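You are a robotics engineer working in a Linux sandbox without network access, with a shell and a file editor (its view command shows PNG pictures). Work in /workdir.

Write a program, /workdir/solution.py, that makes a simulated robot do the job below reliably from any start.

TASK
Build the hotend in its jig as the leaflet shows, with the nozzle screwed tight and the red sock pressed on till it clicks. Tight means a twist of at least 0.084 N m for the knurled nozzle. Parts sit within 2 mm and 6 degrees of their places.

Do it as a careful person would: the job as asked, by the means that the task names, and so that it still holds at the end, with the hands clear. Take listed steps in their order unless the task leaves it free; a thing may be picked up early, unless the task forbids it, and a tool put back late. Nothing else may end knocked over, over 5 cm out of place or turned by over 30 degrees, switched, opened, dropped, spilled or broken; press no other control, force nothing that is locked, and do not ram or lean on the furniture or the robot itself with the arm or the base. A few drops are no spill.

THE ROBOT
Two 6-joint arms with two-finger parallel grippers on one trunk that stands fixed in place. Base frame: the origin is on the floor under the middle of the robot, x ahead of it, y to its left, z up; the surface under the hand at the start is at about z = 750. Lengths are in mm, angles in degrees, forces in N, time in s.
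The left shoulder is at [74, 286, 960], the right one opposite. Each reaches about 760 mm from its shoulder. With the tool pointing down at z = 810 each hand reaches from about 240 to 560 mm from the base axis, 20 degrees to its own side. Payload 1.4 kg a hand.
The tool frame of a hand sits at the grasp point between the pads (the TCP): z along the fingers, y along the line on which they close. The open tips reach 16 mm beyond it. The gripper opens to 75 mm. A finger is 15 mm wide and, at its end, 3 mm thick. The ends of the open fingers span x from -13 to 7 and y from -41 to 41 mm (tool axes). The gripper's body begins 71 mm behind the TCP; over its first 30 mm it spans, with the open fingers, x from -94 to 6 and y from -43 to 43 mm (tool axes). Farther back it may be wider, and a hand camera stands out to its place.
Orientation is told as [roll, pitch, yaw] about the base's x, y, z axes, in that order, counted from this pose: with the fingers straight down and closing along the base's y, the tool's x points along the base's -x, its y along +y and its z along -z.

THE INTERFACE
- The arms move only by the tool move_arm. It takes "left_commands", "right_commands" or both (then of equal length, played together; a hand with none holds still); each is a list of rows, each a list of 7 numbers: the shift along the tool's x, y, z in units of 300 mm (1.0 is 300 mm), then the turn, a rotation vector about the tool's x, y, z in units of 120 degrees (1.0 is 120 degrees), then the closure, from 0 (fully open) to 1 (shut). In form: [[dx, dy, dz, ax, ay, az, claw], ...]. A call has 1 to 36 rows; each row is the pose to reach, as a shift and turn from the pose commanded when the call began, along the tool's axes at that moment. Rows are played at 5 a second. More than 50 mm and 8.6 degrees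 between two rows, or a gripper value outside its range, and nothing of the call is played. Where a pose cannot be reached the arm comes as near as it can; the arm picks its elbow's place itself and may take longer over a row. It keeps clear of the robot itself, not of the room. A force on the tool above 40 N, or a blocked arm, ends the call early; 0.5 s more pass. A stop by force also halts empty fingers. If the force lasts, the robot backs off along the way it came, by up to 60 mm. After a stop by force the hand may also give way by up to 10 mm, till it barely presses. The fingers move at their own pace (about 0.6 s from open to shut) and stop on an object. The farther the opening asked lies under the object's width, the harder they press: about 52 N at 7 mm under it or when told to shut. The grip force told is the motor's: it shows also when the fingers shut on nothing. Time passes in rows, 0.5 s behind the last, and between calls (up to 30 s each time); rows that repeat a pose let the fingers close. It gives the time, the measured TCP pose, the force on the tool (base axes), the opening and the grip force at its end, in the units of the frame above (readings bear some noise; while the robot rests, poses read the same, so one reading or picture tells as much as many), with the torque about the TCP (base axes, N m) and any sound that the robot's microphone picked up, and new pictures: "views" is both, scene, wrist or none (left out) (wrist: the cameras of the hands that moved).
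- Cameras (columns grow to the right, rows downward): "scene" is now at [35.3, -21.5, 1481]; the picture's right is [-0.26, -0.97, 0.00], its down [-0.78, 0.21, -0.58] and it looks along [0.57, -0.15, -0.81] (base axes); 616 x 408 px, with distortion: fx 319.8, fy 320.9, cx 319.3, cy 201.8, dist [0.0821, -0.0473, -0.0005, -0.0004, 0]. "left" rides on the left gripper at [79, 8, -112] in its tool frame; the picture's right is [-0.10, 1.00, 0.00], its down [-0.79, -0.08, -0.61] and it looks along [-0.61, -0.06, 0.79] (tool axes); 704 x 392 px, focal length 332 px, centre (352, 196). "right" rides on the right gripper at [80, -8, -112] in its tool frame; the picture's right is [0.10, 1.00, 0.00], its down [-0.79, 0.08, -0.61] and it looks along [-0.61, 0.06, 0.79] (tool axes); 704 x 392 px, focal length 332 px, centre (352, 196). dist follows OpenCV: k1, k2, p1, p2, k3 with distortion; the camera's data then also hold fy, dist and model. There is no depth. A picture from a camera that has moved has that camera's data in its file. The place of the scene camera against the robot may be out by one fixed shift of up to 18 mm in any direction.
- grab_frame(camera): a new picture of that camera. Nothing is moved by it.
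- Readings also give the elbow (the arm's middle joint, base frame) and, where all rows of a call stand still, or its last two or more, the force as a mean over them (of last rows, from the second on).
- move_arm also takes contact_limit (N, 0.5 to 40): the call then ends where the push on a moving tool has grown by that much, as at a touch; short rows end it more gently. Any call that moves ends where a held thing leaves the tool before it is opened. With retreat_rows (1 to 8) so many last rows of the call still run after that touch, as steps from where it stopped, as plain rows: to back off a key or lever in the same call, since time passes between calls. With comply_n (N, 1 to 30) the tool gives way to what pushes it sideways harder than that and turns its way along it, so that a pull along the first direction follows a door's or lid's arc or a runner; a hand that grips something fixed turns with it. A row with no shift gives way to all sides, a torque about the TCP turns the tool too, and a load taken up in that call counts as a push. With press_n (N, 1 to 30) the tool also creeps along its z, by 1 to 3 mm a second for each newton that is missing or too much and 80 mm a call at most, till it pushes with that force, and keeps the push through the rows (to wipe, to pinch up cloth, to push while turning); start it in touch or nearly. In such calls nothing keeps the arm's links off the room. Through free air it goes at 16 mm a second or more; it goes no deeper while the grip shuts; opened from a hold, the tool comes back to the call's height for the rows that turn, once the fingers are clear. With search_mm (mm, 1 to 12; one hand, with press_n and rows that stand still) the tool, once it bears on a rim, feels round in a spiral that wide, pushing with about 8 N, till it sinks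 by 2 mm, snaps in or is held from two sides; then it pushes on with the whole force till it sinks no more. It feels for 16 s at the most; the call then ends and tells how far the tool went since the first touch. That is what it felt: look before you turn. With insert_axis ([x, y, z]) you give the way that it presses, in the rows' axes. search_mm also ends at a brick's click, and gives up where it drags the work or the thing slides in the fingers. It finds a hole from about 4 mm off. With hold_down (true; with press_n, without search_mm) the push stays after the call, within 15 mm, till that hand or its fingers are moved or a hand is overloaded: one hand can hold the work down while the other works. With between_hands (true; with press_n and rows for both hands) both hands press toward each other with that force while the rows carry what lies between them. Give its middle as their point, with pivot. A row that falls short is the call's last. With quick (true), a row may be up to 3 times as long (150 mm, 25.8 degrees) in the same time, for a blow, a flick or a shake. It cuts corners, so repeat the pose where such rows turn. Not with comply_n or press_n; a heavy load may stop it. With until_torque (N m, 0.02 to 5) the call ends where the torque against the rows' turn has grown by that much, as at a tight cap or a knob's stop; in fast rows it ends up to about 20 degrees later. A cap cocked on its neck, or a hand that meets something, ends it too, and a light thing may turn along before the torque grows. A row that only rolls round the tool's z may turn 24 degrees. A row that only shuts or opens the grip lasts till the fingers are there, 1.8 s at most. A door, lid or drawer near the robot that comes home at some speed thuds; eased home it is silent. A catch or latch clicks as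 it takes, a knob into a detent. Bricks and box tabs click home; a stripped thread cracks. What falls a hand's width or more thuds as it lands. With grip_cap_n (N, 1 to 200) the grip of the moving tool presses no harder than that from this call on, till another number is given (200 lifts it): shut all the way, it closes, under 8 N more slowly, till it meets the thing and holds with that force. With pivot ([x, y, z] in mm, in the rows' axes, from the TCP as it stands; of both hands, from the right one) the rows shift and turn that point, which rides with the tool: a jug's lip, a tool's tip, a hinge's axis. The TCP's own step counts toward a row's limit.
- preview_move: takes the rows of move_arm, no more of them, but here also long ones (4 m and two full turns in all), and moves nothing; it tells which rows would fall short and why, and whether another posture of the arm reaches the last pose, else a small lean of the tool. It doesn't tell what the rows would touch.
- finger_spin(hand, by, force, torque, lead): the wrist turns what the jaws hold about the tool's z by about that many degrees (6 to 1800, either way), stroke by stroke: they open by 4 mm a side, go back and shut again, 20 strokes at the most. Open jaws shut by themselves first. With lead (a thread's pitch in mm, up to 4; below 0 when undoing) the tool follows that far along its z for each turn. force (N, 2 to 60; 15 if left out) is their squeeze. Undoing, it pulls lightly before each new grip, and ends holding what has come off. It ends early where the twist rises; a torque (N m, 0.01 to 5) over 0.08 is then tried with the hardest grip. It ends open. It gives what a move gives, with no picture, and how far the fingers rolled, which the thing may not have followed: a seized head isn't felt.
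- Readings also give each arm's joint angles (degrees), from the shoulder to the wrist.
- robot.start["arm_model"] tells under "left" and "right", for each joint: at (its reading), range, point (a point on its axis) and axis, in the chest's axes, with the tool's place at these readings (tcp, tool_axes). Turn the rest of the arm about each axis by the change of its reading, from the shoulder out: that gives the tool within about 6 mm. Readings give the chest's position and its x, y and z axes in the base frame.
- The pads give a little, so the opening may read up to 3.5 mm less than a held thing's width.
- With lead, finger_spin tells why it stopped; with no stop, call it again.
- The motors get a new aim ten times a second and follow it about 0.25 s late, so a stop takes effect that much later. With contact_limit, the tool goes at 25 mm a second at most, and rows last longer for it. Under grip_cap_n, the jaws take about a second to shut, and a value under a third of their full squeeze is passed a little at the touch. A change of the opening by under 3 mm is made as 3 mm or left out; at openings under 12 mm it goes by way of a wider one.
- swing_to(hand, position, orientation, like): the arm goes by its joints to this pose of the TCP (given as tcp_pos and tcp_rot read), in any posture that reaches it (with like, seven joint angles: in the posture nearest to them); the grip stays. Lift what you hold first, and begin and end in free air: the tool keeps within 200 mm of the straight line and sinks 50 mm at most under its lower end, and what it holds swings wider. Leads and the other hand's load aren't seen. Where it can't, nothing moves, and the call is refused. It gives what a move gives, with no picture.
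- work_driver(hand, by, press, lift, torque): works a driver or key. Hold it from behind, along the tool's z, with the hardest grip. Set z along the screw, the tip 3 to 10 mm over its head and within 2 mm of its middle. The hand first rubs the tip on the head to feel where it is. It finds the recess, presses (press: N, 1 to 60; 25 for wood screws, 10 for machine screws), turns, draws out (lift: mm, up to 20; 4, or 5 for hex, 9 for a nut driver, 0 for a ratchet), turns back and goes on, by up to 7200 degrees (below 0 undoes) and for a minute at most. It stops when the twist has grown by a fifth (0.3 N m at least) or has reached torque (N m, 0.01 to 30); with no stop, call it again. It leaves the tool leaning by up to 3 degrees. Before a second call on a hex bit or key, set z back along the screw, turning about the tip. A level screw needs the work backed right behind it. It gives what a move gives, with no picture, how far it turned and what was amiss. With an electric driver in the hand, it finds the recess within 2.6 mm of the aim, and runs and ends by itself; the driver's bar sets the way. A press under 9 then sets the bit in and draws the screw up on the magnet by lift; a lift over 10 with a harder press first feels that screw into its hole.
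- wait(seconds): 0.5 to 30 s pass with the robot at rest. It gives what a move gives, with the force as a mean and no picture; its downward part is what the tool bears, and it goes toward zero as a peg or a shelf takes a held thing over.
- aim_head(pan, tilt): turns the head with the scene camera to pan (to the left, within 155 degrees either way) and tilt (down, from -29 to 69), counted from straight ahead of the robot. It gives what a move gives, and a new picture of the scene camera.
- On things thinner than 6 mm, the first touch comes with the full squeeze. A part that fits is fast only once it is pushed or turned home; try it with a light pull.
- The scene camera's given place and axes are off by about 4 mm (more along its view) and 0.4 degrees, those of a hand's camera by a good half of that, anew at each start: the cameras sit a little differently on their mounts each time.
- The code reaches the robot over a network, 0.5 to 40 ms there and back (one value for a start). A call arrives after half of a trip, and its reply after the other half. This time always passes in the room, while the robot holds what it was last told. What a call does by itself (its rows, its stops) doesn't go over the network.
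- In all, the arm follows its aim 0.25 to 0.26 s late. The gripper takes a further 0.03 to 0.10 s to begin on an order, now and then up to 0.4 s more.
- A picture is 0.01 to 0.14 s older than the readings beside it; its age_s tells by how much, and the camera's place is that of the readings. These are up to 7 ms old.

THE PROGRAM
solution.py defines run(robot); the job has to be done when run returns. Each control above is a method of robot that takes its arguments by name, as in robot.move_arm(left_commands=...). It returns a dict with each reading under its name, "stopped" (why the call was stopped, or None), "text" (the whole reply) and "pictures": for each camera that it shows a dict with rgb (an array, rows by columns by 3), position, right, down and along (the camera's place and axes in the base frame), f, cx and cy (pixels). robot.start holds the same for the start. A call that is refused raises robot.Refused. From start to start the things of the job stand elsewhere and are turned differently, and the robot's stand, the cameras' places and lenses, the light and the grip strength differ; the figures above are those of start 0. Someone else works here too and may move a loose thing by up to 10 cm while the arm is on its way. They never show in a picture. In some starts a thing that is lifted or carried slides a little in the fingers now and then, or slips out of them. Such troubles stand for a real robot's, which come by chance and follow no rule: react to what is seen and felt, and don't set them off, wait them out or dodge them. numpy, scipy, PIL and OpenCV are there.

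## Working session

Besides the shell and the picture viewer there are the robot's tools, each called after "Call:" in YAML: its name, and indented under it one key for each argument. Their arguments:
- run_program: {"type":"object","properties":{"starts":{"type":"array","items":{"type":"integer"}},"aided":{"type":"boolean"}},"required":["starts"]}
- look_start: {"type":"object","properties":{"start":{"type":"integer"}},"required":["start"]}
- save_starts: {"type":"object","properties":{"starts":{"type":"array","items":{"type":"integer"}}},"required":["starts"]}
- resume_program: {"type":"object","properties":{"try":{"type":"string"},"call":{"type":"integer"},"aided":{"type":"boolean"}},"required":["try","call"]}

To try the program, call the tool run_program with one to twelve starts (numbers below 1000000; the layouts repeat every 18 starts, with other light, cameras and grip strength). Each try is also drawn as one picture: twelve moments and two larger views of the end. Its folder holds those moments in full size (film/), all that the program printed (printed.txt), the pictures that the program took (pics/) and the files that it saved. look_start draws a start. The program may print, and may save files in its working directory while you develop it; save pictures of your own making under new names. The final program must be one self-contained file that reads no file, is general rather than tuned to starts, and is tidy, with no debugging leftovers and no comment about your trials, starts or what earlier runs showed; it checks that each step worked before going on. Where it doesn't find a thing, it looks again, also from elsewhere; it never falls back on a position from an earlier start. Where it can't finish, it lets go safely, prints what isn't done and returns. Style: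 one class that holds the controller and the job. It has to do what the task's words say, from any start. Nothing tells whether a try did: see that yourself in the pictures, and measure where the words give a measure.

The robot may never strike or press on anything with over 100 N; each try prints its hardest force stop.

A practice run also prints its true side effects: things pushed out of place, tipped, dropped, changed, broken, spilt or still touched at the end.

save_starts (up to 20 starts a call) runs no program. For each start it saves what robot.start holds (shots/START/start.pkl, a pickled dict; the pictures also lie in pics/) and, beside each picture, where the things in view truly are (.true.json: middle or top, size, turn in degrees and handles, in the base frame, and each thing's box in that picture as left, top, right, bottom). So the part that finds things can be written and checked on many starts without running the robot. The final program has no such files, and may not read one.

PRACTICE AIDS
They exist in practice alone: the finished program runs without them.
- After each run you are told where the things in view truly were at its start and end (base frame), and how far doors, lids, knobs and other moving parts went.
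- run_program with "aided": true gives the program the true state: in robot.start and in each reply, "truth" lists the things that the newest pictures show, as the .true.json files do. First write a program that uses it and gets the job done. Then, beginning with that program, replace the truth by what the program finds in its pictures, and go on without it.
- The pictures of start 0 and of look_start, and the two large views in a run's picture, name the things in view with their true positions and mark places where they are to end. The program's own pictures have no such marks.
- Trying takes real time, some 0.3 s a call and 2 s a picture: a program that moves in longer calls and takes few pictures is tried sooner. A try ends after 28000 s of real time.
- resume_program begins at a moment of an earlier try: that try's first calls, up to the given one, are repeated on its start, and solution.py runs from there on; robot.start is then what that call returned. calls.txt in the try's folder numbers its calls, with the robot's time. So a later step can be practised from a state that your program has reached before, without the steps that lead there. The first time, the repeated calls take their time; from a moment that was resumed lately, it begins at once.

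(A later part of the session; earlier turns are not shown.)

Call:
run_program:
  starts: [36,37,38,40,42,44,45,46,48,49,50,51]
  aided: true

```text
start 36: the program ran to its end; ended at 934 s after 521 calls; force stops 0; side effects: none; picture: runs/031_start36/film.png
truly, at the start (base frame, mm): hotend jig middle [517.0, -348.0, 772.0], turned -83.0 degrees; finned cooler middle [503.0, -191.0, 778.0], turned -74.0 degrees; fan shroud middle [535.0, -112.0, 767.0], turned -86.0 degrees; small fan middle [531.0, -55.0, 769.0], turned -86.0 degrees; insulator ring middle [512.0, -6.0, 759.0], turned -86.0 degrees; heater core middle [564.0, 15.0, 762.0], turned 80.0 degrees; knurled nozzle middle [506.0, 57.0, 776.0], turned -86.0 degrees; silicone sock middle [538.0, 87.0, 765.0], turned -86.0 degrees; rough bracket middle [520.0, 420.0, 771.0], turned -90.0 degrees; reflow hot plate start button middle [552.0, 475.0, 778.0], slid to -0.0 (shut 0.0, open 3.0); pasted board middle [525.0, 300.0, 756.0], turned -86.0 degrees; battery cell middle [520.0, 225.0, 759.0], turned 0.0 degrees; hotend tray middle [531.0, -50.0, 763.0], turned -86.0 degrees; battery cell middle [510.0, 190.0, 759.0], turned 0.0 degrees; leaflet middle [676.0, -315.0, 919.0], turned -90.0 degrees; cell charger test button middle [630.0, 340.0, 775.0], slid to -0.0 (shut 0.0, open 3.0)
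truly, at the end (base frame, mm): hotend jig middle [517.0, -348.0, 772.0], turned -83.0 degrees; finned cooler middle [525.0, -347.0, 790.0], turned -82.0 degrees; fan shroud middle [518.0, -348.0, 795.0], turned -82.0 degrees; small fan middle [506.0, -350.0, 799.0], turned -82.0 degrees; insulator ring middle [525.0, -347.0, 815.0], turned -111.0 degrees; silicone sock middle [525.0, -347.0, 833.0], turned -144.0 degrees; rough bracket middle [520.0, 420.0, 771.0], turned -90.0 degrees; reflow hot plate start button middle [552.0, 475.0, 778.0], slid to -0.0 (shut 0.0, open 3.0); pasted board middle [525.0, 300.0, 756.0], turned -86.0 degrees; battery cell middle [520.0, 225.0, 759.0], turned 0.0 degrees; battery cell middle [510.0, 190.0, 759.0], turned 0.0 degrees; soldering iron middle [625.0, -540.0, 789.0], turned -90.0 degrees; soldering iron cord middle [606.0, -478.0, 756.0]; cell charger test button middle [630.0, 340.0, 775.0], slid to -0.0 (shut 0.0, open 3.0); iron rest middle [600.0, -540.0, 774.0], turned -90.0 degrees; leaflet middle [676.0, -315.0, 919.0], turned -90.0 degrees
truly, parts that move: reflow hot plate start button slides from 0 (shut) to 3 (open) mm: -0 at the start, -0 to -0 on the way, -0 at the end; cell charger test button slides from 0 (shut) to 3 (open) mm: -0 at the start, -0 to -0 on the way, -0 at the end; insert press knob slides from 0 (shut) to 75 (open) mm: -0 at the start, -0 to -0 on the way, -0 at the end; test fan turns from 0 (shut) to 360 (open) degrees: 0 at the start, 0 to 0 on the way, 0 at the end; bench power supply volts dial turns from 0 (shut) to 180 (open) degrees: 0 at the start, 0 to 0 on the way, 0 at the end; bench power supply output button slides from 0 (shut) to 3 (open) mm: -0 at the start, -0 to -0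 on the way, -0 at the end; bench power supply power switch turns from -7 (shut) to 7 (open) degrees: -7 at the start, -7 to -7 on the way, -7 at the end; heat insert press power switch turns from -7 (shut) to 7 (open) degrees: -7 at the start, -7 to -7 on the way, -7 at the end
calls 521 real 2488 cpu 222 setbacks 1 left []

start 37: the program ran to its end; ended at 1121 s after 596 calls; force stops 0; side effects: none; picture: runs/031_start37/film.png
truly, at the start (base frame, mm): hotend jig middle [511.0, -311.0, 772.0], turned -22.0 degrees; finned cooler middle [493.0, -185.0, 778.0], turned 160.0 degrees; fan shroud middle [521.0, -125.0, 767.0], turned -75.0 degrees; small fan middle [534.0, -57.0, 769.0], turned -92.0 degrees; insulator ring middle [520.0, -6.0, 759.0], turned -92.0 degrees; heater core middle [556.0, 27.0, 762.0], turned -92.0 degrees; knurled nozzle middle [506.0, 112.0, 761.0], turned 134.0 degrees; silicone sock middle [556.0, 84.0, 765.0], turned -92.0 degrees; battery cell middle [510.0, 190.0, 759.0], turned 0.0 degrees; leaflet middle [676.0, -315.0, 919.0], turned -90.0 degrees; hotend tray middle [534.0, -52.0, 763.0], turned -92.0 degrees; battery cell middle [520.0, 225.0, 759.0], turned 0.0 degrees; test fan middle [619.0, 140.0, 792.0], turned to 0.0 degrees (shut 0.0, open 360.0); soldering iron cord middle [606.0, -478.0, 756.0]; pasted board middle [525.0, 300.0, 756.0], turned -86.0 degrees; soldering iron middle [625.0, -540.0, 789.0], turned -90.0 degrees
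truly, at the end (base frame, mm): hotend jig middle [511.0, -311.0, 772.0], turned -22.0 degrees; finned cooler middle [514.0, -304.0, 790.0], turned 158.0 degrees; fan shroud middle [511.0, -310.0, 795.0], turned -21.0 degrees; small fan middle [507.0, -322.0, 799.0], turned -21.0 degrees; insulator ring middle [514.0, -304.0, 815.0], turned -80.0 degrees; silicone sock middle [514.0, -304.0, 833.0], turned -167.0 degrees; rough bracket middle [520.0, 420.0, 771.0], turned -90.0 degrees; reflow hot plate start button middle [552.0, 475.0, 778.0], slid to -0.0 (shut 0.0, open 3.0); pasted board middle [525.0, 300.0, 756.0], turned -86.0 degrees; battery cell middle [520.0, 225.0, 759.0], turned 0.0 degrees; battery cell middle [510.0, 190.0, 759.0], turned 0.0 degrees; soldering iron middle [625.0, -540.0, 789.0], turned -90.0 degrees; soldering iron cord middle [606.0, -478.0, 756.0]; iron rest middle [600.0, -540.0, 774.0], turned -90.0 degrees; cell charger test button middle [630.0, 340.0, 775.0], slid to -0.0 (shut 0.0, open 3.0); leaflet middle [676.0, -315.0, 919.0], turned -90.0 degrees
truly, parts that move: test fan turns from 0 (shut) to 360 (open) degrees: 0 at the start, 0 to 0 on the way, 0 at the end; reflow hot plate start button slides from 0 (shut) to 3 (open) mm: -0 at the start, -0 to -0 on the way, -0 at the end; cell charger test button slides from 0 (shut) to 3 (open) mm: -0 at the start, -0 to -0 on the way, -0 at the end; bench power supply volts dial turns from 0 (shut) to 180 (open) degrees: 0 at the start, 0 to 0 on the way, 0 at the end; bench power supply output button slides from 0 (shut) to 3 (open) mm: -0 at the start, -0 to -0 on the way, -0 at the end; insert press knob slides from 0 (shut) to 75 (open) mm: -0 at the start, -0 to -0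 on the way, -0 at the end; bench power supply power switch turns from -7 (shut) to 7 (open) degrees: -7 at the start, -7 to -7 on the way, -7 at the end; fume extractor power switch turns from -7 (shut) to 7 (open) degrees: -7 at the start, -7 to -7 on the way, -7 at the end
calls 596 real 2782 cpu 323 setbacks 2 left []

start 38: the program ran to its end; ended at 457 s after 174 calls; force stops 0; side effects: none; picture: runs/031_start38/film.png
truly, at the start (base frame, mm): hotend jig middle [445.0, -193.0, 772.0], turned 167.0 degrees; finned cooler middle [479.0, -70.0, 779.0], turned -90.0 degrees; fan shroud middle [462.0, -1.0, 767.0], turned 83.0 degrees; small fan middle [479.0, 50.0, 769.0], turned -90.0 degrees; insulator ring middle [463.0, 100.0, 759.0], turned -90.0 degrees; heater core middle [441.0, 178.0, 762.0], turned -13.0 degrees; knurled nozzle middle [528.0, 102.0, 762.0], turned 179.0 degrees; silicone sock middle [493.0, 176.0, 765.0], turned 82.0 degrees; hotend tray middle [479.0, 55.0, 763.0], turned -90.0 degrees; leaflet middle [626.0, -215.0, 919.0], turned -90.0 degrees; battery cell middle [460.0, 290.0, 759.0], turned 0.0 degrees; battery cell middle [470.0, 325.0, 759.0], turned 0.0 degrees; test fan middle [569.0, 240.0, 792.0], turned to 0.0 degrees (shut 0.0, open 360.0); soldering iron cord middle [556.0, -378.0, 756.0]; soldering iron middle [575.0, -440.0, 789.0], turned -90.0 degrees; insert press knob middle [666.0, 30.0, 980.0], slid to -0.0 (shut 0.0, open 75.0)
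truly, at the end (base frame, mm): hotend jig middle [445.0, -193.0, 772.0], turned 167.0 degrees; finned cooler middle [566.0, -73.0, 767.0], turned -92.0 degrees; fan shroud middle [461.0, 0.0, 767.0], turned 83.0 degrees; small fan middle [478.0, 50.0, 769.0], turned -90.0 degrees; insulator ring middle [462.0, 100.0, 759.0], turned -90.0 degrees; heater core middle [441.0, 179.0, 762.0], turned -14.0 degrees; knurled nozzle middle [527.0, 102.0, 762.0], turned 180.0 degrees; silicone sock middle [493.0, 176.0, 765.0], turned 82.0 degrees; leaflet middle [626.0, -215.0, 919.0], turned -90.0 degrees; hotend tray middle [478.0, 56.0, 763.0], turned -90.0 degrees; fume extractor power switch middle [679.0, -230.0, 778.0], turned to -7.0 degrees (shut -7.0, open 7.0); insert press knob middle [666.0, 30.0, 980.0], slid to -0.0 (shut 0.0, open 75.0); heat insert press power switch middle [790.0, -10.0, 830.0], turned to -7.0 degrees (shut -7.0, open 7.0); soldering iron cord middle [556.0, -378.0, 756.0]; bench power supply output button middle [655.0, 198.0, 835.0], slid to -0.0 (shut 0.0, open 3.0); pasted board middle [475.0, 400.0, 756.0], turned -86.0 degrees
truly, parts that move: test fan turns from 0 (shut) to 360 (open) degrees: 0 at the start, 0 to 0 on the way, 0 at the end; insert press knob slides from 0 (shut) to 75 (open) mm: -0 at the start, -0 to -0 on the way, -0 at the end; reflow hot plate start button slides from 0 (shut) to 3 (open) mm: -0 at the start, -0 to -0 on the way, -0 at the end; cell charger test button slides from 0 (shut) to 3 (open) mm: -0 at the start, -0 to -0 on the way, -0 at the end; bench power supply output button slides from 0 (shut) to 3 (open) mm: -0 at the start, -0 to -0 on the way, -0 at the end; bench power supply volts dial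 turns from 0 (shut) to 180 (open) degrees: 0 at the start, 0 to 0 on the way, 0 at the end; bench power supply power switch turns from -7 (shut) to 7 (open) degrees: -7 at the start, -7 to -7 on the way, -7 at the end; fume extractor power switch turns from -7 (shut) to 7 (open) degrees: -7 at the start, -7 to -7 on the way, -7 at the end
calls 174 real 1391 cpu 299 setbacks 7 left ['cooler', 'shroud', 'fan', 'ring', 'core', 'nozzle', 'screw', 'sock', 'press']

start 40: the program ran to its end; ended at 1252 s after 663 calls; force stops 0; side effects: none; picture: runs/031_start40/film.png
truly, at the start (base frame, mm): hotend jig middle [526.0, -277.0, 772.0], turned -102.0 degrees; finned cooler middle [558.0, -175.0, 778.0], turned 109.0 degrees; fan shroud middle [506.0, -131.0, 767.0], turned -179.0 degrees; small fan middle [529.0, -50.0, 769.0], turned -90.0 degrees; insulator ring middle [513.0, 0.0, 759.0], turned -90.0 degrees; heater core middle [471.0, 66.0, 758.0], turned 141.0 degrees; knurled nozzle middle [494.0, 108.0, 762.0], turned -7.0 degrees; silicone sock middle [550.0, 64.0, 765.0], turned 81.0 degrees; rough bracket middle [520.0, 420.0, 771.0], turned -90.0 degrees; reflow hot plate start button middle [552.0, 475.0, 778.0], slid to -0.0 (shut 0.0, open 3.0); pasted board middle [525.0, 300.0, 756.0], turned -86.0 degrees; battery cell middle [520.0, 225.0, 759.0], turned 0.0 degrees; battery cell middle [510.0, 190.0, 759.0], turned 0.0 degrees; leaflet middle [676.0, -315.0, 919.0], turned -90.0 degrees; cell charger test button middle [630.0, 340.0, 775.0], slid to -0.0 (shut 0.0, open 3.0); hotend tray middle [529.0, -45.0, 763.0], turned -90.0 degrees
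truly, at the end (base frame, mm): hotend jig middle [526.0, -277.0, 772.0], turned -102.0 degrees; finned cooler middle [534.0, -279.0, 790.0], turned 78.0 degrees; fan shroud middle [528.0, -277.0, 795.0], turned -102.0 degrees; small fan middle [515.0, -275.0, 799.0], turned -102.0 degrees; insulator ring middle [534.0, -279.0, 815.0], turned -117.0 degrees; silicone sock middle [534.0, -279.0, 833.0], turned 136.0 degrees; rough bracket middle [520.0, 420.0, 771.0], turned -90.0 degrees; reflow hot plate start button middle [552.0, 475.0, 778.0], slid to -0.0 (shut 0.0, open 3.0); pasted board middle [525.0, 300.0, 756.0], turned -86.0 degrees; battery cell middle [520.0, 225.0, 759.0], turned 0.0 degrees; soldering iron middle [625.0, -540.0, 789.0], turned -90.0 degrees; battery cell middle [510.0, 190.0, 759.0], turned 0.0 degrees; soldering iron cord middle [606.0, -478.0, 756.0]; iron rest middle [600.0, -540.0, 774.0], turned -90.0 degrees; leaflet middle [676.0, -315.0, 919.0], turned -90.0 degrees
truly, parts that move: reflow hot plate start button slides from 0 (shut) to 3 (open) mm: -0 at the start, -0 to -0 on the way, -0 at the end; cell charger test button slides from 0 (shut) to 3 (open) mm: -0 at the start, -0 to -0 on the way, -0 at the end; test fan turns from 0 (shut) to 360 (open) degrees: 0 at the start, 0 to 0 on the way, 0 at the end; bench power supply volts dial turns from 0 (shut) to 180 (open) degrees: 0 at the start, 0 to 0 on the way, 0 at the end; insert press knob slides from 0 (shut) to 75 (open) mm: -0 at the start, -0 to -0 on the way, -0 at the end; bench power supply output button slides from 0 (shut) to 3 (open) mm: -0 at the start, -0 to -0 on the way, -0 at the end; bench power supply power switch turns from -7 (shut) to 7 (open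) degrees: -7 at the start, -7 to -7 on the way, -7 at the end; heat insert press power switch turns from -7 (shut) to 7 (open) degrees: -7 at the start, -7 to -7 on the way, -7 at the end
calls 663 real 3251 cpu 386 setbacks 5 left []

start 42: the program ran to its end; ended at 1399 s after 741 calls; force stops 0; side effects: none; picture: runs/031_start42/film.png
truly, at the start (base frame, mm): hotend jig middle [381.0, -174.0, 772.0], turned -120.0 degrees; finned cooler middle [370.0, -29.0, 774.0], turned -63.0 degrees; fan shroud middle [429.0, 43.0, 767.0], turned -90.0 degrees; small fan middle [429.0, 100.0, 769.0], turned -90.0 degrees; insulator ring middle [413.0, 150.0, 759.0], turned -90.0 degrees; heater core middle [447.0, 185.0, 762.0], turned -90.0 degrees; knurled nozzle middle [483.0, 196.0, 759.0], turned -59.0 degrees; silicone sock middle [412.0, 237.0, 765.0], turned -26.0 degrees; hotend tray middle [429.0, 105.0, 763.0], turned -90.0 degrees; leaflet middle [576.0, -165.0, 919.0], turned -90.0 degrees; insert press knob middle [616.0, 80.0, 980.0], slid to -0.0 (shut 0.0, open 75.0); test fan middle [519.0, 290.0, 792.0], turned to 0.0 degrees (shut 0.0, open 360.0); battery cell middle [410.0, 340.0, 759.0], turned 0.0 degrees; bench power supply output button middle [605.0, 248.0, 835.0], slid to -0.0 (shut 0.0, open 3.0); battery cell middle [420.0, 375.0, 759.0], turned 0.0 degrees; soldering iron cord middle [506.0, -328.0, 756.0]
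truly, at the end (base frame, mm): hotend jig middle [381.0, -174.0, 772.0], turned -120.0 degrees; finned cooler middle [388.0, -178.0, 790.0], turned -120.0 degrees; fan shroud middle [382.0, -175.0, 795.0], turned -121.0 degrees; small fan middle [372.0, -169.0, 799.0], turned -121.0 degrees; insulator ring middle [388.0, -179.0, 815.0], turned -51.0 degrees; silicone sock middle [387.0, -179.0, 833.0], turned 3.0 degrees; battery cell middle [420.0, 375.0, 759.0], turned 0.0 degrees; battery cell middle [410.0, 340.0, 759.0], turned 0.0 degrees; pasted board middle [425.0, 450.0, 756.0], turned -86.0 degrees; soldering iron middle [525.0, -390.0, 789.0], turned -90.0 degrees; rough bracket middle [420.0, 570.0, 771.0], turned -90.0 degrees; iron rest middle [500.0, -390.0, 774.0], turned -90.0 degrees; red lead middle [283.0, -670.0, 752.0]; soldering iron cord middle [506.0, -328.0, 756.0]; red plug middle [374.0, -653.0, 755.0], turned 1.0 degrees; reflow hot plate start button middle [452.0, 625.0, 778.0], slid to -0.0 (shut 0.0, open 3.0)
truly, parts that move: insert press knob slides from 0 (shut) to 75 (open) mm: -0 at the start, -0 to -0 on the way, -0 at the end; test fan turns from 0 (shut) to 360 (open) degrees: 0 at the start, 0 to 0 on the way, 0 at the end; bench power supply output button slides from 0 (shut) to 3 (open) mm: -0 at the start, -0 to -0 on the way, -0 at the end; cell charger test button slides from 0 (shut) to 3 (open) mm: -0 at the start, -0 to -0 on the way, -0 at the end; reflow hot plate start button slides from 0 (shut) to 3 (open) mm: -0 at the start, -0 to -0 on the way, -0 at the end; bench power supply volts dial turns from 0 (shut) to 180 (open) degrees: 0 at the start, 0 to 0 on the way, 0 at the end; bench power supply power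 switch turns from -7 (shut) to 7 (open) degrees: -7 at the start, -7 to -7 on the way, -7 at the end; fume extractor power switch turns from -7 (shut) to 7 (open) degrees: -7 at the start, -7 to -7 on the way, -7 at the end
calls 741 real 3759 cpu 407 setbacks 3 left []

start 44: the program ran to its end; ended at 619 s after 382 calls; force stops 0; side effects: he tray is still touched; picture: runs/031_start44/film.png
truly, at the start (base frame, mm): hotend jig middle [535.0, -284.0, 772.0], turned -148.0 degrees; finned cooler middle [473.0, -87.0, 774.0], turned 168.0 degrees; fan shroud middle [529.0, -57.0, 767.0], turned -90.0 degrees; small fan middle [529.0, 0.0, 769.0], turned -90.0 degrees; insulator ring middle [513.0, 50.0, 759.0], turned -90.0 degrees; heater core middle [505.0, 186.0, 760.0], turned 174.0 degrees; knurled nozzle middle [503.0, 95.0, 761.0], turned -8.0 degrees; silicone sock middle [545.0, 141.0, 765.0], turned -90.0 degrees; rough bracket middle [520.0, 470.0, 771.0], turned -90.0 degrees; pasted board middle [525.0, 350.0, 756.0], turned -86.0 degrees; reflow hot plate start button middle [552.0, 525.0, 778.0], slid to -0.0 (shut 0.0, open 3.0); battery cell middle [520.0, 275.0, 759.0], turned 0.0 degrees; leaflet middle [676.0, -265.0, 919.0], turned -90.0 degrees; battery cell middle [510.0, 240.0, 759.0], turned 0.0 degrees; hotend tray middle [529.0, 5.0, 763.0], turned -90.0 degrees; cell charger test button middle [630.0, 390.0, 775.0], slid to -0.0 (shut 0.0, open 3.0)
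truly, at the end (base frame, mm): hotend jig middle [535.0, -284.0, 772.0], turned -148.0 degrees; finned cooler middle [539.0, -291.0, 790.0], turned 32.0 degrees; fan shroud middle [536.0, -286.0, 795.0], turned -148.0 degrees; small fan middle [529.0, -275.0, 799.0], turned -148.0 degrees; insulator ring middle [381.0, -16.0, 755.0], turned -110.0 degrees; heater core middle [505.0, 186.0, 760.0], turned 174.0 degrees; knurled nozzle middle [503.0, 95.0, 761.0], turned -24.0 degrees; silicone sock middle [545.0, 141.0, 765.0], turned -90.0 degrees; hotend tray middle [529.0, 4.0, 763.0], turned -90.0 degrees; test fan middle [619.0, 190.0, 792.0], turned to 0.0 degrees (shut 0.0, open 360.0); battery cell middle [510.0, 240.0, 759.0], turned 0.0 degrees; battery cell middle [520.0, 275.0, 759.0], turned 0.0 degrees; insert press knob middle [716.0, -20.0, 980.0], slid to -0.0 (shut 0.0, open 75.0); bench power supply volts dial middle [699.0, 222.0, 825.0], turned to 0.0 degrees (shut 0.0, open 180.0); bench power supply power switch middle [703.0, 240.0, 778.0], turned to -7.0 degrees (shut -7.0, open 7.0); leaflet middle [676.0, -265.0, 919.0], turned -90.0 degrees
truly, parts that move: reflow hot plate start button slides from 0 (shut) to 3 (open) mm: -0 at the start, -0 to -0 on the way, -0 at the end; cell charger test button slides from 0 (shut) to 3 (open) mm: -0 at the start, -0 to -0 on the way, -0 at the end; test fan turns from 0 (shut) to 360 (open) degrees: 0 at the start, 0 to 0 on the way, 0 at the end; bench power supply volts dial turns from 0 (shut) to 180 (open) degrees: 0 at the start, 0 to 0 on the way, 0 at the end; insert press knob slides from 0 (shut) to 75 (open) mm: -0 at the start, -0 to -0 on the way, -0 at the end; bench power supply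 output button slides from 0 (shut) to 3 (open) mm: -0 at the start, -0 to -0 on the way, -0 at the end; bench power supply power switch turns from -7 (shut) to 7 (open) degrees: -7 at the start, -7 to -7 on the way, -7 at the end; fume extractor power switch turns from -7 (shut) to 7 (open) degrees: -7 at the start, -7 to -7 on the way, -7 at the end
calls 382 real 1762 cpu 221 setbacks 7 left ['ring', 'core', 'nozzle', 'screw', 'sock', 'press']

start 45: the program ran to its end; ended at 1292 s after 706 calls; force stops 0; side effects: none; picture: runs/031_start45/film.png
truly, at the start (base frame, mm): hotend jig middle [493.0, -93.0, 772.0], turned 180.0 degrees; finned cooler middle [514.0, 40.0, 778.0], turned 161.0 degrees; fan shroud middle [479.0, 93.0, 767.0], turned -90.0 degrees; small fan middle [479.0, 150.0, 769.0], turned -90.0 degrees; insulator ring middle [463.0, 200.0, 759.0], turned -90.0 degrees; heater core middle [422.0, 314.0, 760.0], turned -151.0 degrees; knurled nozzle middle [421.0, 207.0, 756.0], turned -98.0 degrees; silicone sock middle [496.0, 269.0, 765.0], turned -124.0 degrees; leaflet middle [626.0, -115.0, 919.0], turned -90.0 degrees; battery cell middle [470.0, 425.0, 759.0], turned 0.0 degrees; battery cell middle [460.0, 390.0, 759.0], turned 0.0 degrees; pasted board middle [475.0, 500.0, 756.0], turned -86.0 degrees; rough bracket middle [470.0, 620.0, 771.0], turned -90.0 degrees; soldering iron cord middle [556.0, -278.0, 756.0]; hotend tray middle [479.0, 155.0, 763.0], turned -90.0 degrees; soldering iron middle [575.0, -340.0, 789.0], turned -90.0 degrees
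truly, at the end (base frame, mm): hotend jig middle [493.0, -93.0, 772.0], turned 180.0 degrees; finned cooler middle [493.0, -101.0, 790.0], turned -179.0 degrees; fan shroud middle [493.0, -94.0, 795.0], turned -179.0 degrees; small fan middle [493.0, -81.0, 799.0], turned -180.0 degrees; insulator ring middle [493.0, -101.0, 815.0], turned -15.0 degrees; heater core middle [493.0, -101.0, 824.0], turned -150.0 degrees; knurled nozzle middle [493.0, -101.0, 824.0], turned 93.0 degrees; silicone sock middle [493.0, -101.0, 833.0], turned -127.0 degrees; battery cell middle [460.0, 390.0, 759.0], turned 0.0 degrees; battery cell middle [470.0, 425.0, 759.0], turned 0.0 degrees; red lead middle [333.0, -620.0, 752.0]; pasted board middle [475.0, 500.0, 756.0], turned -86.0 degrees; red plug middle [424.0, -603.0, 755.0], turned 1.0 degrees; red plug middle [425.0, -637.0, 755.0], turned 15.0 degrees; test fan middle [569.0, 340.0, 792.0], turned to 0.0 degrees (shut 0.0, open 360.0); soldering iron middle [575.0, -340.0, 789.0], turned -90.0 degrees
truly, parts that move: test fan turns from 0 (shut) to 360 (open) degrees: 0 at the start, 0 to 0 on the way, 0 at the end; insert press knob slides from 0 (shut) to 75 (open) mm: -0 at the start, -0 to -0 on the way, -0 at the end; bench power supply output button slides from 0 (shut) to 3 (open) mm: -0 at the start, -0 to -0 on the way, -0 at the end; bench power supply volts dial turns from 0 (shut) to 180 (open) degrees: 0 at the start, 0 to 0 on the way, 0 at the end; bench power supply power switch turns from -7 (shut) to 7 (open) degrees: -7 at the start, -7 to -7 on the way, -7 at the end; heat insert press power switch turns from -7 (shut) to 7 (open) degrees: -7 at the start, -7 to -7 on the way, -7 at the end; fume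 extractor power switch turns from -7 (shut) to 7 (open) degrees: -7 at the start, -7 to -7 on the way, -7 at the end; soldering station heat dial turns from 0 (shut) to 120 (open) degrees: 0 at the start, 0 to 0 on the way, 0 at the end
calls 706 real 3296 cpu 401 setbacks 3 left []

start 46: the program ran to its end; ended at 1092 s after 560 calls; force stops 0; side effects: none; picture: runs/031_start46/film.png
truly, at the start (base frame, mm): hotend jig middle [503.0, -211.0, 772.0], turned -128.0 degrees; finned cooler middle [470.0, -24.0, 774.0], turned 93.0 degrees; fan shroud middle [529.0, -7.0, 767.0], turned -90.0 degrees; small fan middle [529.0, 50.0, 769.0], turned -90.0 degrees; insulator ring middle [513.0, 100.0, 759.0], turned -90.0 degrees; heater core middle [547.0, 135.0, 762.0], turned -90.0 degrees; knurled nozzle middle [491.0, 148.0, 759.0], turned -96.0 degrees; silicone sock middle [538.0, 185.0, 765.0], turned -81.0 degrees; rough bracket middle [520.0, 520.0, 771.0], turned -90.0 degrees; hotend tray middle [529.0, 55.0, 763.0], turned -90.0 degrees; pasted board middle [525.0, 400.0, 756.0], turned -86.0 degrees; battery cell middle [520.0, 325.0, 759.0], turned 0.0 degrees; battery cell middle [510.0, 290.0, 759.0], turned 0.0 degrees; leaflet middle [676.0, -215.0, 919.0], turned -90.0 degrees; cell charger test button middle [630.0, 440.0, 775.0], slid to -0.0 (shut 0.0, open 3.0); insert press knob middle [716.0, 30.0, 980.0], slid to -0.0 (shut 0.0, open 75.0)
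truly, at the end (base frame, mm): hotend jig middle [503.0, -211.0, 772.0], turned -128.0 degrees; finned cooler middle [509.0, -216.0, 790.0], turned 52.0 degrees; fan shroud middle [504.0, -212.0, 795.0], turned -127.0 degrees; small fan middle [494.0, -204.0, 799.0], turned -127.0 degrees; insulator ring middle [509.0, -216.0, 815.0], turned -1.0 degrees; heater core middle [509.0, -216.0, 824.0], turned -91.0 degrees; knurled nozzle middle [509.0, -216.0, 824.0], turned 127.0 degrees; silicone sock middle [509.0, -216.0, 833.0], turned -70.0 degrees; battery cell middle [520.0, 325.0, 759.0], turned 0.0 degrees; pasted board middle [525.0, 400.0, 756.0], turned -86.0 degrees; battery cell middle [510.0, 290.0, 759.0], turned 0.0 degrees; rough bracket middle [520.0, 520.0, 771.0], turned -90.0 degrees; red lead middle [383.0, -720.0, 752.0]; soldering iron middle [625.0, -440.0, 789.0], turned -90.0 degrees; iron rest middle [600.0, -440.0, 774.0], turned -90.0 degrees; red plug middle [474.0, -703.0, 755.0], turned 1.0 degrees
truly, parts that move: cell charger test button slides from 0 (shut) to 3 (open) mm: -0 at the start, -0 to -0 on the way, -0 at the end; insert press knob slides from 0 (shut) to 75 (open) mm: -0 at the start, -0 to -0 on the way, -0 at the end; reflow hot plate start button slides from 0 (shut) to 3 (open) mm: -0 at the start, -0 to -0 on the way, -0 at the end; test fan turns from 0 (shut) to 360 (open) degrees: 0 at the start, 0 to 0 on the way, 0 at the end; bench power supply output button slides from 0 (shut) to 3 (open) mm: -0 at the start, -0 to -0 on the way, -0 at the end; bench power supply volts dial turns from 0 (shut) to 180 (open) degrees: 0 at the start, 0 to 0 on the way, 0 at the end; bench power supply power switch turns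 from -7 (shut) to 7 (open) degrees: -7 at the start, -7 to -7 on the way, -7 at the end; fume extractor power switch turns from -7 (shut) to 7 (open) degrees: -7 at the start, -7 to -7 on the way, -7 at the end
calls 560 real 2862 cpu 320 setbacks 1 left []

start 48: the program ran to its end; ended at 1012 s after 535 calls; force stops 0; side effects: none; picture: runs/031_start48/film.png
truly, at the start (base frame, mm): hotend jig middle [481.0, -137.0, 772.0], turned 17.0 degrees; finned cooler middle [423.0, 8.0, 774.0], turned -159.0 degrees; fan shroud middle [497.0, 96.0, 767.0], turned -180.0 degrees; small fan middle [479.0, 150.0, 769.0], turned -90.0 degrees; insulator ring middle [463.0, 200.0, 759.0], turned -90.0 degrees; heater core middle [517.0, 203.0, 762.0], turned 28.0 degrees; knurled nozzle middle [445.0, 278.0, 760.0], turned 15.0 degrees; silicone sock middle [495.0, 291.0, 765.0], turned -90.0 degrees; hotend tray middle [479.0, 155.0, 763.0], turned -90.0 degrees; battery cell middle [460.0, 390.0, 759.0], turned 0.0 degrees; test fan middle [569.0, 340.0, 792.0], turned to 0.0 degrees (shut 0.0, open 360.0); battery cell middle [470.0, 425.0, 759.0], turned 0.0 degrees; insert press knob middle [666.0, 130.0, 980.0], slid to -0.0 (shut 0.0, open 75.0); bench power supply output button middle [655.0, 298.0, 835.0], slid to -0.0 (shut 0.0, open 3.0); leaflet middle [626.0, -115.0, 919.0], turned -90.0 degrees; pasted board middle [475.0, 500.0, 756.0], turned -86.0 degrees
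truly, at the end (base frame, mm): hotend jig middle [481.0, -137.0, 772.0], turned 17.0 degrees; finned cooler middle [479.0, -129.0, 790.0], turned -162.0 degrees; fan shroud middle [481.0, -136.0, 795.0], turned 18.0 degrees; small fan middle [484.0, -147.0, 799.0], turned -162.0 degrees; insulator ring middle [479.0, -129.0, 815.0], turned -162.0 degrees; heater core middle [479.0, -129.0, 824.0], turned -25.0 degrees; knurled nozzle middle [479.0, -129.0, 824.0], turned 36.0 degrees; silicone sock middle [479.0, -129.0, 833.0], turned -79.0 degrees; battery cell middle [460.0, 390.0, 759.0], turned 0.0 degrees; red lead middle [333.0, -620.0, 752.0]; battery cell middle [470.0, 425.0, 759.0], turned 0.0 degrees; red plug middle [424.0, -603.0, 755.0], turned 1.0 degrees; pasted board middle [475.0, 500.0, 756.0], turned -86.0 degrees; soldering iron middle [575.0, -340.0, 789.0], turned -90.0 degrees; red plug middle [424.0, -637.0, 755.0], turned 15.0 degrees; rough bracket middle [470.0, 620.0, 771.0], turned -90.0 degrees
truly, parts that move: test fan turns from 0 (shut) to 360 (open) degrees: 0 at the start, 0 to 0 on the way, 0 at the end; insert press knob slides from 0 (shut) to 75 (open) mm: -0 at the start, -0 to -0 on the way, -0 at the end; bench power supply output button slides from 0 (shut) to 3 (open) mm: -0 at the start, -0 to -0 on the way, -0 at the end; cell charger test button slides from 0 (shut) to 3 (open) mm: -0 at the start, -0 to -0 on the way, -0 at the end; reflow hot plate start button slides from 0 (shut) to 3 (open) mm: -0 at the start, -0 to -0 on the way, -0 at the end; bench power supply volts dial turns from 0 (shut) to 180 (open) degrees: 0 at the start, 0 to 0 on the way, 0 at the end; bench power supply power switch turns from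 -7 (shut) to 7 (open) degrees: -7 at the start, -7 to -7 on the way, -7 at the end; heat insert press power switch turns from -7 (shut) to 7 (open) degrees: -7 at the start, -7 to -7 on the way, -7 at the end
calls 535 real 2594 cpu 289 setbacks 0 left []

start 49: the program ran to its end; ended at 1255 s after 624 calls; force stops 0; side effects: none; picture: runs/031_start49/film.png
truly, at the start (base frame, mm): hotend jig middle [482.0, -217.0, 772.0], turned 166.0 degrees; finned cooler middle [518.0, -71.0, 779.0], turned -91.0 degrees; fan shroud middle [519.0, -8.0, 767.0], turned -91.0 degrees; small fan middle [520.0, 49.0, 769.0], turned -91.0 degrees; insulator ring middle [504.0, 100.0, 759.0], turned -91.0 degrees; heater core middle [505.0, 139.0, 762.0], turned -164.0 degrees; knurled nozzle middle [416.0, 179.0, 756.0], turned -10.0 degrees; silicone sock middle [542.0, 229.0, 761.0], turned -15.0 degrees; rough bracket middle [520.0, 520.0, 771.0], turned -90.0 degrees; pasted board middle [525.0, 400.0, 756.0], turned -86.0 degrees; battery cell middle [520.0, 325.0, 759.0], turned 0.0 degrees; battery cell middle [510.0, 290.0, 759.0], turned 0.0 degrees; reflow hot plate start button middle [552.0, 575.0, 778.0], slid to -0.0 (shut 0.0, open 3.0); leaflet middle [676.0, -215.0, 919.0], turned -90.0 degrees; cell charger test button middle [630.0, 440.0, 775.0], slid to -0.0 (shut 0.0, open 3.0); hotend tray middle [520.0, 54.0, 763.0], turned -91.0 degrees
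truly, at the end (base frame, mm): hotend jig middle [482.0, -217.0, 772.0], turned 166.0 degrees; finned cooler middle [480.0, -225.0, 790.0], turned -14.0 degrees; fan shroud middle [482.0, -218.0, 795.0], turned 166.0 degrees; small fan middle [485.0, -206.0, 799.0], turned -14.0 degrees; insulator ring middle [481.0, -225.0, 815.0], turned -74.0 degrees; heater core middle [481.0, -225.0, 824.0], turned -173.0 degrees; knurled nozzle middle [480.0, -225.0, 824.0], turned -152.0 degrees; silicone sock middle [481.0, -225.0, 833.0], turned 2.0 degrees; pasted board middle [525.0, 400.0, 756.0], turned -86.0 degrees; battery cell middle [520.0, 325.0, 759.0], turned 0.0 degrees; rough bracket middle [520.0, 520.0, 771.0], turned -90.0 degrees; battery cell middle [510.0, 290.0, 759.0], turned 0.0 degrees; soldering iron middle [625.0, -440.0, 789.0], turned -90.0 degrees; reflow hot plate start button middle [552.0, 575.0, 778.0], slid to -0.0 (shut 0.0, open 3.0); red lead middle [383.0, -720.0, 752.0]; iron rest middle [600.0, -440.0, 774.0], turned -90.0 degrees
truly, parts that move: reflow hot plate start button slides from 0 (shut) to 3 (open) mm: -0 at the start, -0 to -0 on the way, -0 at the end; cell charger test button slides from 0 (shut) to 3 (open) mm: -0 at the start, -0 to -0 on the way, -0 at the end; test fan turns from 0 (shut) to 360 (open) degrees: 0 at the start, 0 to 0 on the way, 0 at the end; insert press knob slides from 0 (shut) to 75 (open) mm: -0 at the start, -0 to -0 on the way, -0 at the end; bench power supply output button slides from 0 (shut) to 3 (open) mm: -0 at the start, -0 to -0 on the way, -0 at the end; bench power supply volts dial turns from 0 (shut) to 180 (open) degrees: 0 at the start, 0 to 0 on the way, 0 at the end; bench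 power supply power switch turns from -7 (shut) to 7 (open) degrees: -7 at the start, -7 to -7 on the way, -7 at the end; fume extractor power switch turns from -7 (shut) to 7 (open) degrees: -7 at the start, -7 to -7 on the way, -7 at the end
calls 624 real 3080 cpu 425 setbacks 5 left []

start 50: the program ran to its end; ended at 637 s after 360 calls; force stops 0; side effects: none; picture: runs/031_start50/film.png
truly, at the start (base frame, mm): hotend jig middle [415.0, -122.0, 772.0], turned -135.0 degrees; finned cooler middle [456.0, 37.0, 778.0], turned 155.0 degrees; fan shroud middle [429.0, 93.0, 767.0], turned -90.0 degrees; small fan middle [429.0, 150.0, 769.0], turned -90.0 degrees; insulator ring middle [413.0, 200.0, 759.0], turned -90.0 degrees; heater core middle [447.0, 235.0, 762.0], turned -90.0 degrees; knurled nozzle middle [485.0, 204.0, 760.0], turned -1.0 degrees; silicone sock middle [445.0, 291.0, 765.0], turned -90.0 degrees; battery cell middle [420.0, 425.0, 759.0], turned 0.0 degrees; battery cell middle [410.0, 390.0, 759.0], turned 0.0 degrees; pasted board middle [425.0, 500.0, 756.0], turned -86.0 degrees; rough bracket middle [420.0, 620.0, 771.0], turned -90.0 degrees; leaflet middle [576.0, -115.0, 919.0], turned -90.0 degrees; reflow hot plate start button middle [452.0, 675.0, 778.0], slid to -0.0 (shut 0.0, open 3.0); cell charger test button middle [530.0, 540.0, 775.0], slid to -0.0 (shut 0.0, open 3.0); test fan middle [519.0, 340.0, 792.0], turned to 0.0 degrees (shut 0.0, open 360.0)
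truly, at the end (base frame, mm): hotend jig middle [415.0, -122.0, 772.0], turned -136.0 degrees; finned cooler middle [420.0, -128.0, 790.0], turned 44.0 degrees; fan shroud middle [415.0, -123.0, 795.0], turned -136.0 degrees; small fan middle [406.0, -113.0, 799.0], turned -136.0 degrees; heater core middle [420.0, -128.0, 824.0], turned -110.0 degrees; knurled nozzle middle [485.0, 204.0, 760.0], turned -1.0 degrees; silicone sock middle [445.0, 290.0, 765.0], turned -90.0 degrees; hotend tray middle [429.0, 154.0, 763.0], turned -90.0 degrees; test fan middle [519.0, 340.0, 792.0], turned to 0.0 degrees (shut 0.0, open 360.0); bench power supply output button middle [605.0, 298.0, 835.0], slid to -0.0 (shut 0.0, open 3.0); insert press knob middle [616.0, 130.0, 980.0], slid to -0.0 (shut 0.0, open 75.0); battery cell middle [410.0, 390.0, 759.0], turned 0.0 degrees; bench power supply volts dial middle [599.0, 372.0, 825.0], turned to 0.0 degrees (shut 0.0, open 180.0); battery cell middle [420.0, 425.0, 759.0], turned 0.0 degrees; red lead middle [283.0, -620.0, 752.0]; heat insert press power switch middle [740.0, 90.0, 830.0], turned to -7.0 degrees (shut -7.0, open 7.0)
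truly, parts that move: reflow hot plate start button slides from 0 (shut) to 3 (open) mm: -0 at the start, -0 to -0 on the way, -0 at the end; cell charger test button slides from 0 (shut) to 3 (open) mm: -0 at the start, -0 to -0 on the way, -0 at the end; test fan turns from 0 (shut) to 360 (open) degrees: 0 at the start, 0 to 0 on the way, 0 at the end; bench power supply volts dial turns from 0 (shut) to 180 (open) degrees: 0 at the start, 0 to 0 on the way, 0 at the end; insert press knob slides from 0 (shut) to 75 (open) mm: -0 at the start, -0 to -0 on the way, -0 at the end; bench power supply output button slides from 0 (shut) to 3 (open) mm: -0 at the start, -0 to -0 on the way, -0 at the end; bench power supply power switch turns from -7 (shut) to 7 (open) degrees: -7 at the start, -7 to -7 on the way, -7 at the end; heat insert press power switch turns from -7 (shut) to 7 (open) degrees: -7 at the start, -7 to -7 on the way, -7 at the end
calls 360 real 1808 cpu 298 setbacks 7 left ['nozzle', 'screw', 'sock', 'press']

start 51: the program ran to its end; ended at 465 s after 240 calls; force stops 0; side effects: none; picture: runs/031_start51/film.png
truly, at the start (base frame, mm): hotend jig middle [501.0, -272.0, 772.0], turned -126.0 degrees; finned cooler middle [540.0, -147.0, 778.0], turned -18.0 degrees; fan shroud middle [515.0, -60.0, 767.0], turned -95.0 degrees; small fan middle [520.0, -4.0, 769.0], turned -95.0 degrees; insulator ring middle [508.0, 48.0, 759.0], turned -95.0 degrees; heater core middle [584.0, 79.0, 760.0], turned -51.0 degrees; knurled nozzle middle [442.0, 70.0, 756.0], turned 20.0 degrees; silicone sock middle [548.0, 135.0, 765.0], turned -95.0 degrees; rough bracket middle [520.0, 470.0, 771.0], turned -90.0 degrees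; pasted board middle [525.0, 350.0, 756.0], turned -86.0 degrees; reflow hot plate start button middle [552.0, 525.0, 778.0], slid to -0.0 (shut 0.0, open 3.0); battery cell middle [520.0, 275.0, 759.0], turned 0.0 degrees; battery cell middle [510.0, 240.0, 759.0], turned 0.0 degrees; leaflet middle [676.0, -265.0, 919.0], turned -90.0 degrees; cell charger test button middle [630.0, 390.0, 775.0], slid to -0.0 (shut 0.0, open 3.0); hotend tray middle [520.0, 1.0, 763.0], turned -95.0 degrees
truly, at the end (base frame, mm): hotend jig middle [501.0, -272.0, 772.0], turned -126.0 degrees; finned cooler middle [507.0, -277.0, 790.0], turned -126.0 degrees; fan shroud middle [502.0, -273.0, 795.0], turned -126.0 degrees; small fan middle [491.0, -265.0, 799.0], turned -126.0 degrees; insulator ring middle [508.0, 47.0, 759.0], turned -95.0 degrees; heater core middle [584.0, 79.0, 760.0], turned -51.0 degrees; knurled nozzle middle [442.0, 70.0, 756.0], turned 20.0 degrees; silicone sock middle [548.0, 135.0, 765.0], turned -95.0 degrees; hotend tray middle [519.0, 1.0, 763.0], turned -95.0 degrees; test fan middle [619.0, 190.0, 792.0], turned to 0.0 degrees (shut 0.0, open 360.0); battery cell middle [510.0, 240.0, 759.0], turned 0.0 degrees; bench power supply output button middle [705.0, 148.0, 835.0], slid to -0.0 (shut 0.0, open 3.0); battery cell middle [520.0, 275.0, 759.0], turned 0.0 degrees; insert press knob middle [716.0, -20.0, 980.0], slid to -0.0 (shut 0.0, open 75.0); heat insert press power switch middle [840.0, -60.0, 830.0], turned to -7.0 degrees (shut -7.0, open 7.0); leaflet middle [676.0, -265.0, 919.0], turned -90.0 degrees
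truly, parts that move: reflow hot plate start button slides from 0 (shut) to 3 (open) mm: -0 at the start, -0 to -0 on the way, -0 at the end; cell charger test button slides from 0 (shut) to 3 (open) mm: -0 at the start, -0 to -0 on the way, -0 at the end; test fan turns from 0 (shut) to 360 (open) degrees: 0 at the start, 0 to 0 on the way, 0 at the end; bench power supply output button slides from 0 (shut) to 3 (open) mm: -0 at the start, -0 to -0 on the way, -0 at the end; bench power supply volts dial turns from 0 (shut) to 180 (open) degrees: 0 at the start, 0 to 0 on the way, 0 at the end; insert press knob slides from 0 (shut) to 75 (open) mm: -0 at the start, -0 to -0 on the way, -0 at the end; bench power supply power switch turns from -7 (shut) to 7 (open) degrees: -7 at the start, -7 to -7 on the way, -7 at the end; heat insert press power switch turns from -7 (shut) to 7 (open) degrees: -7 at the start, -7 to -7 on the way, -7 at the end
calls 240 real 1422 cpu 232 setbacks 7 left ['ring', 'core', 'nozzle', 'screw', 'sock', 'press']
```

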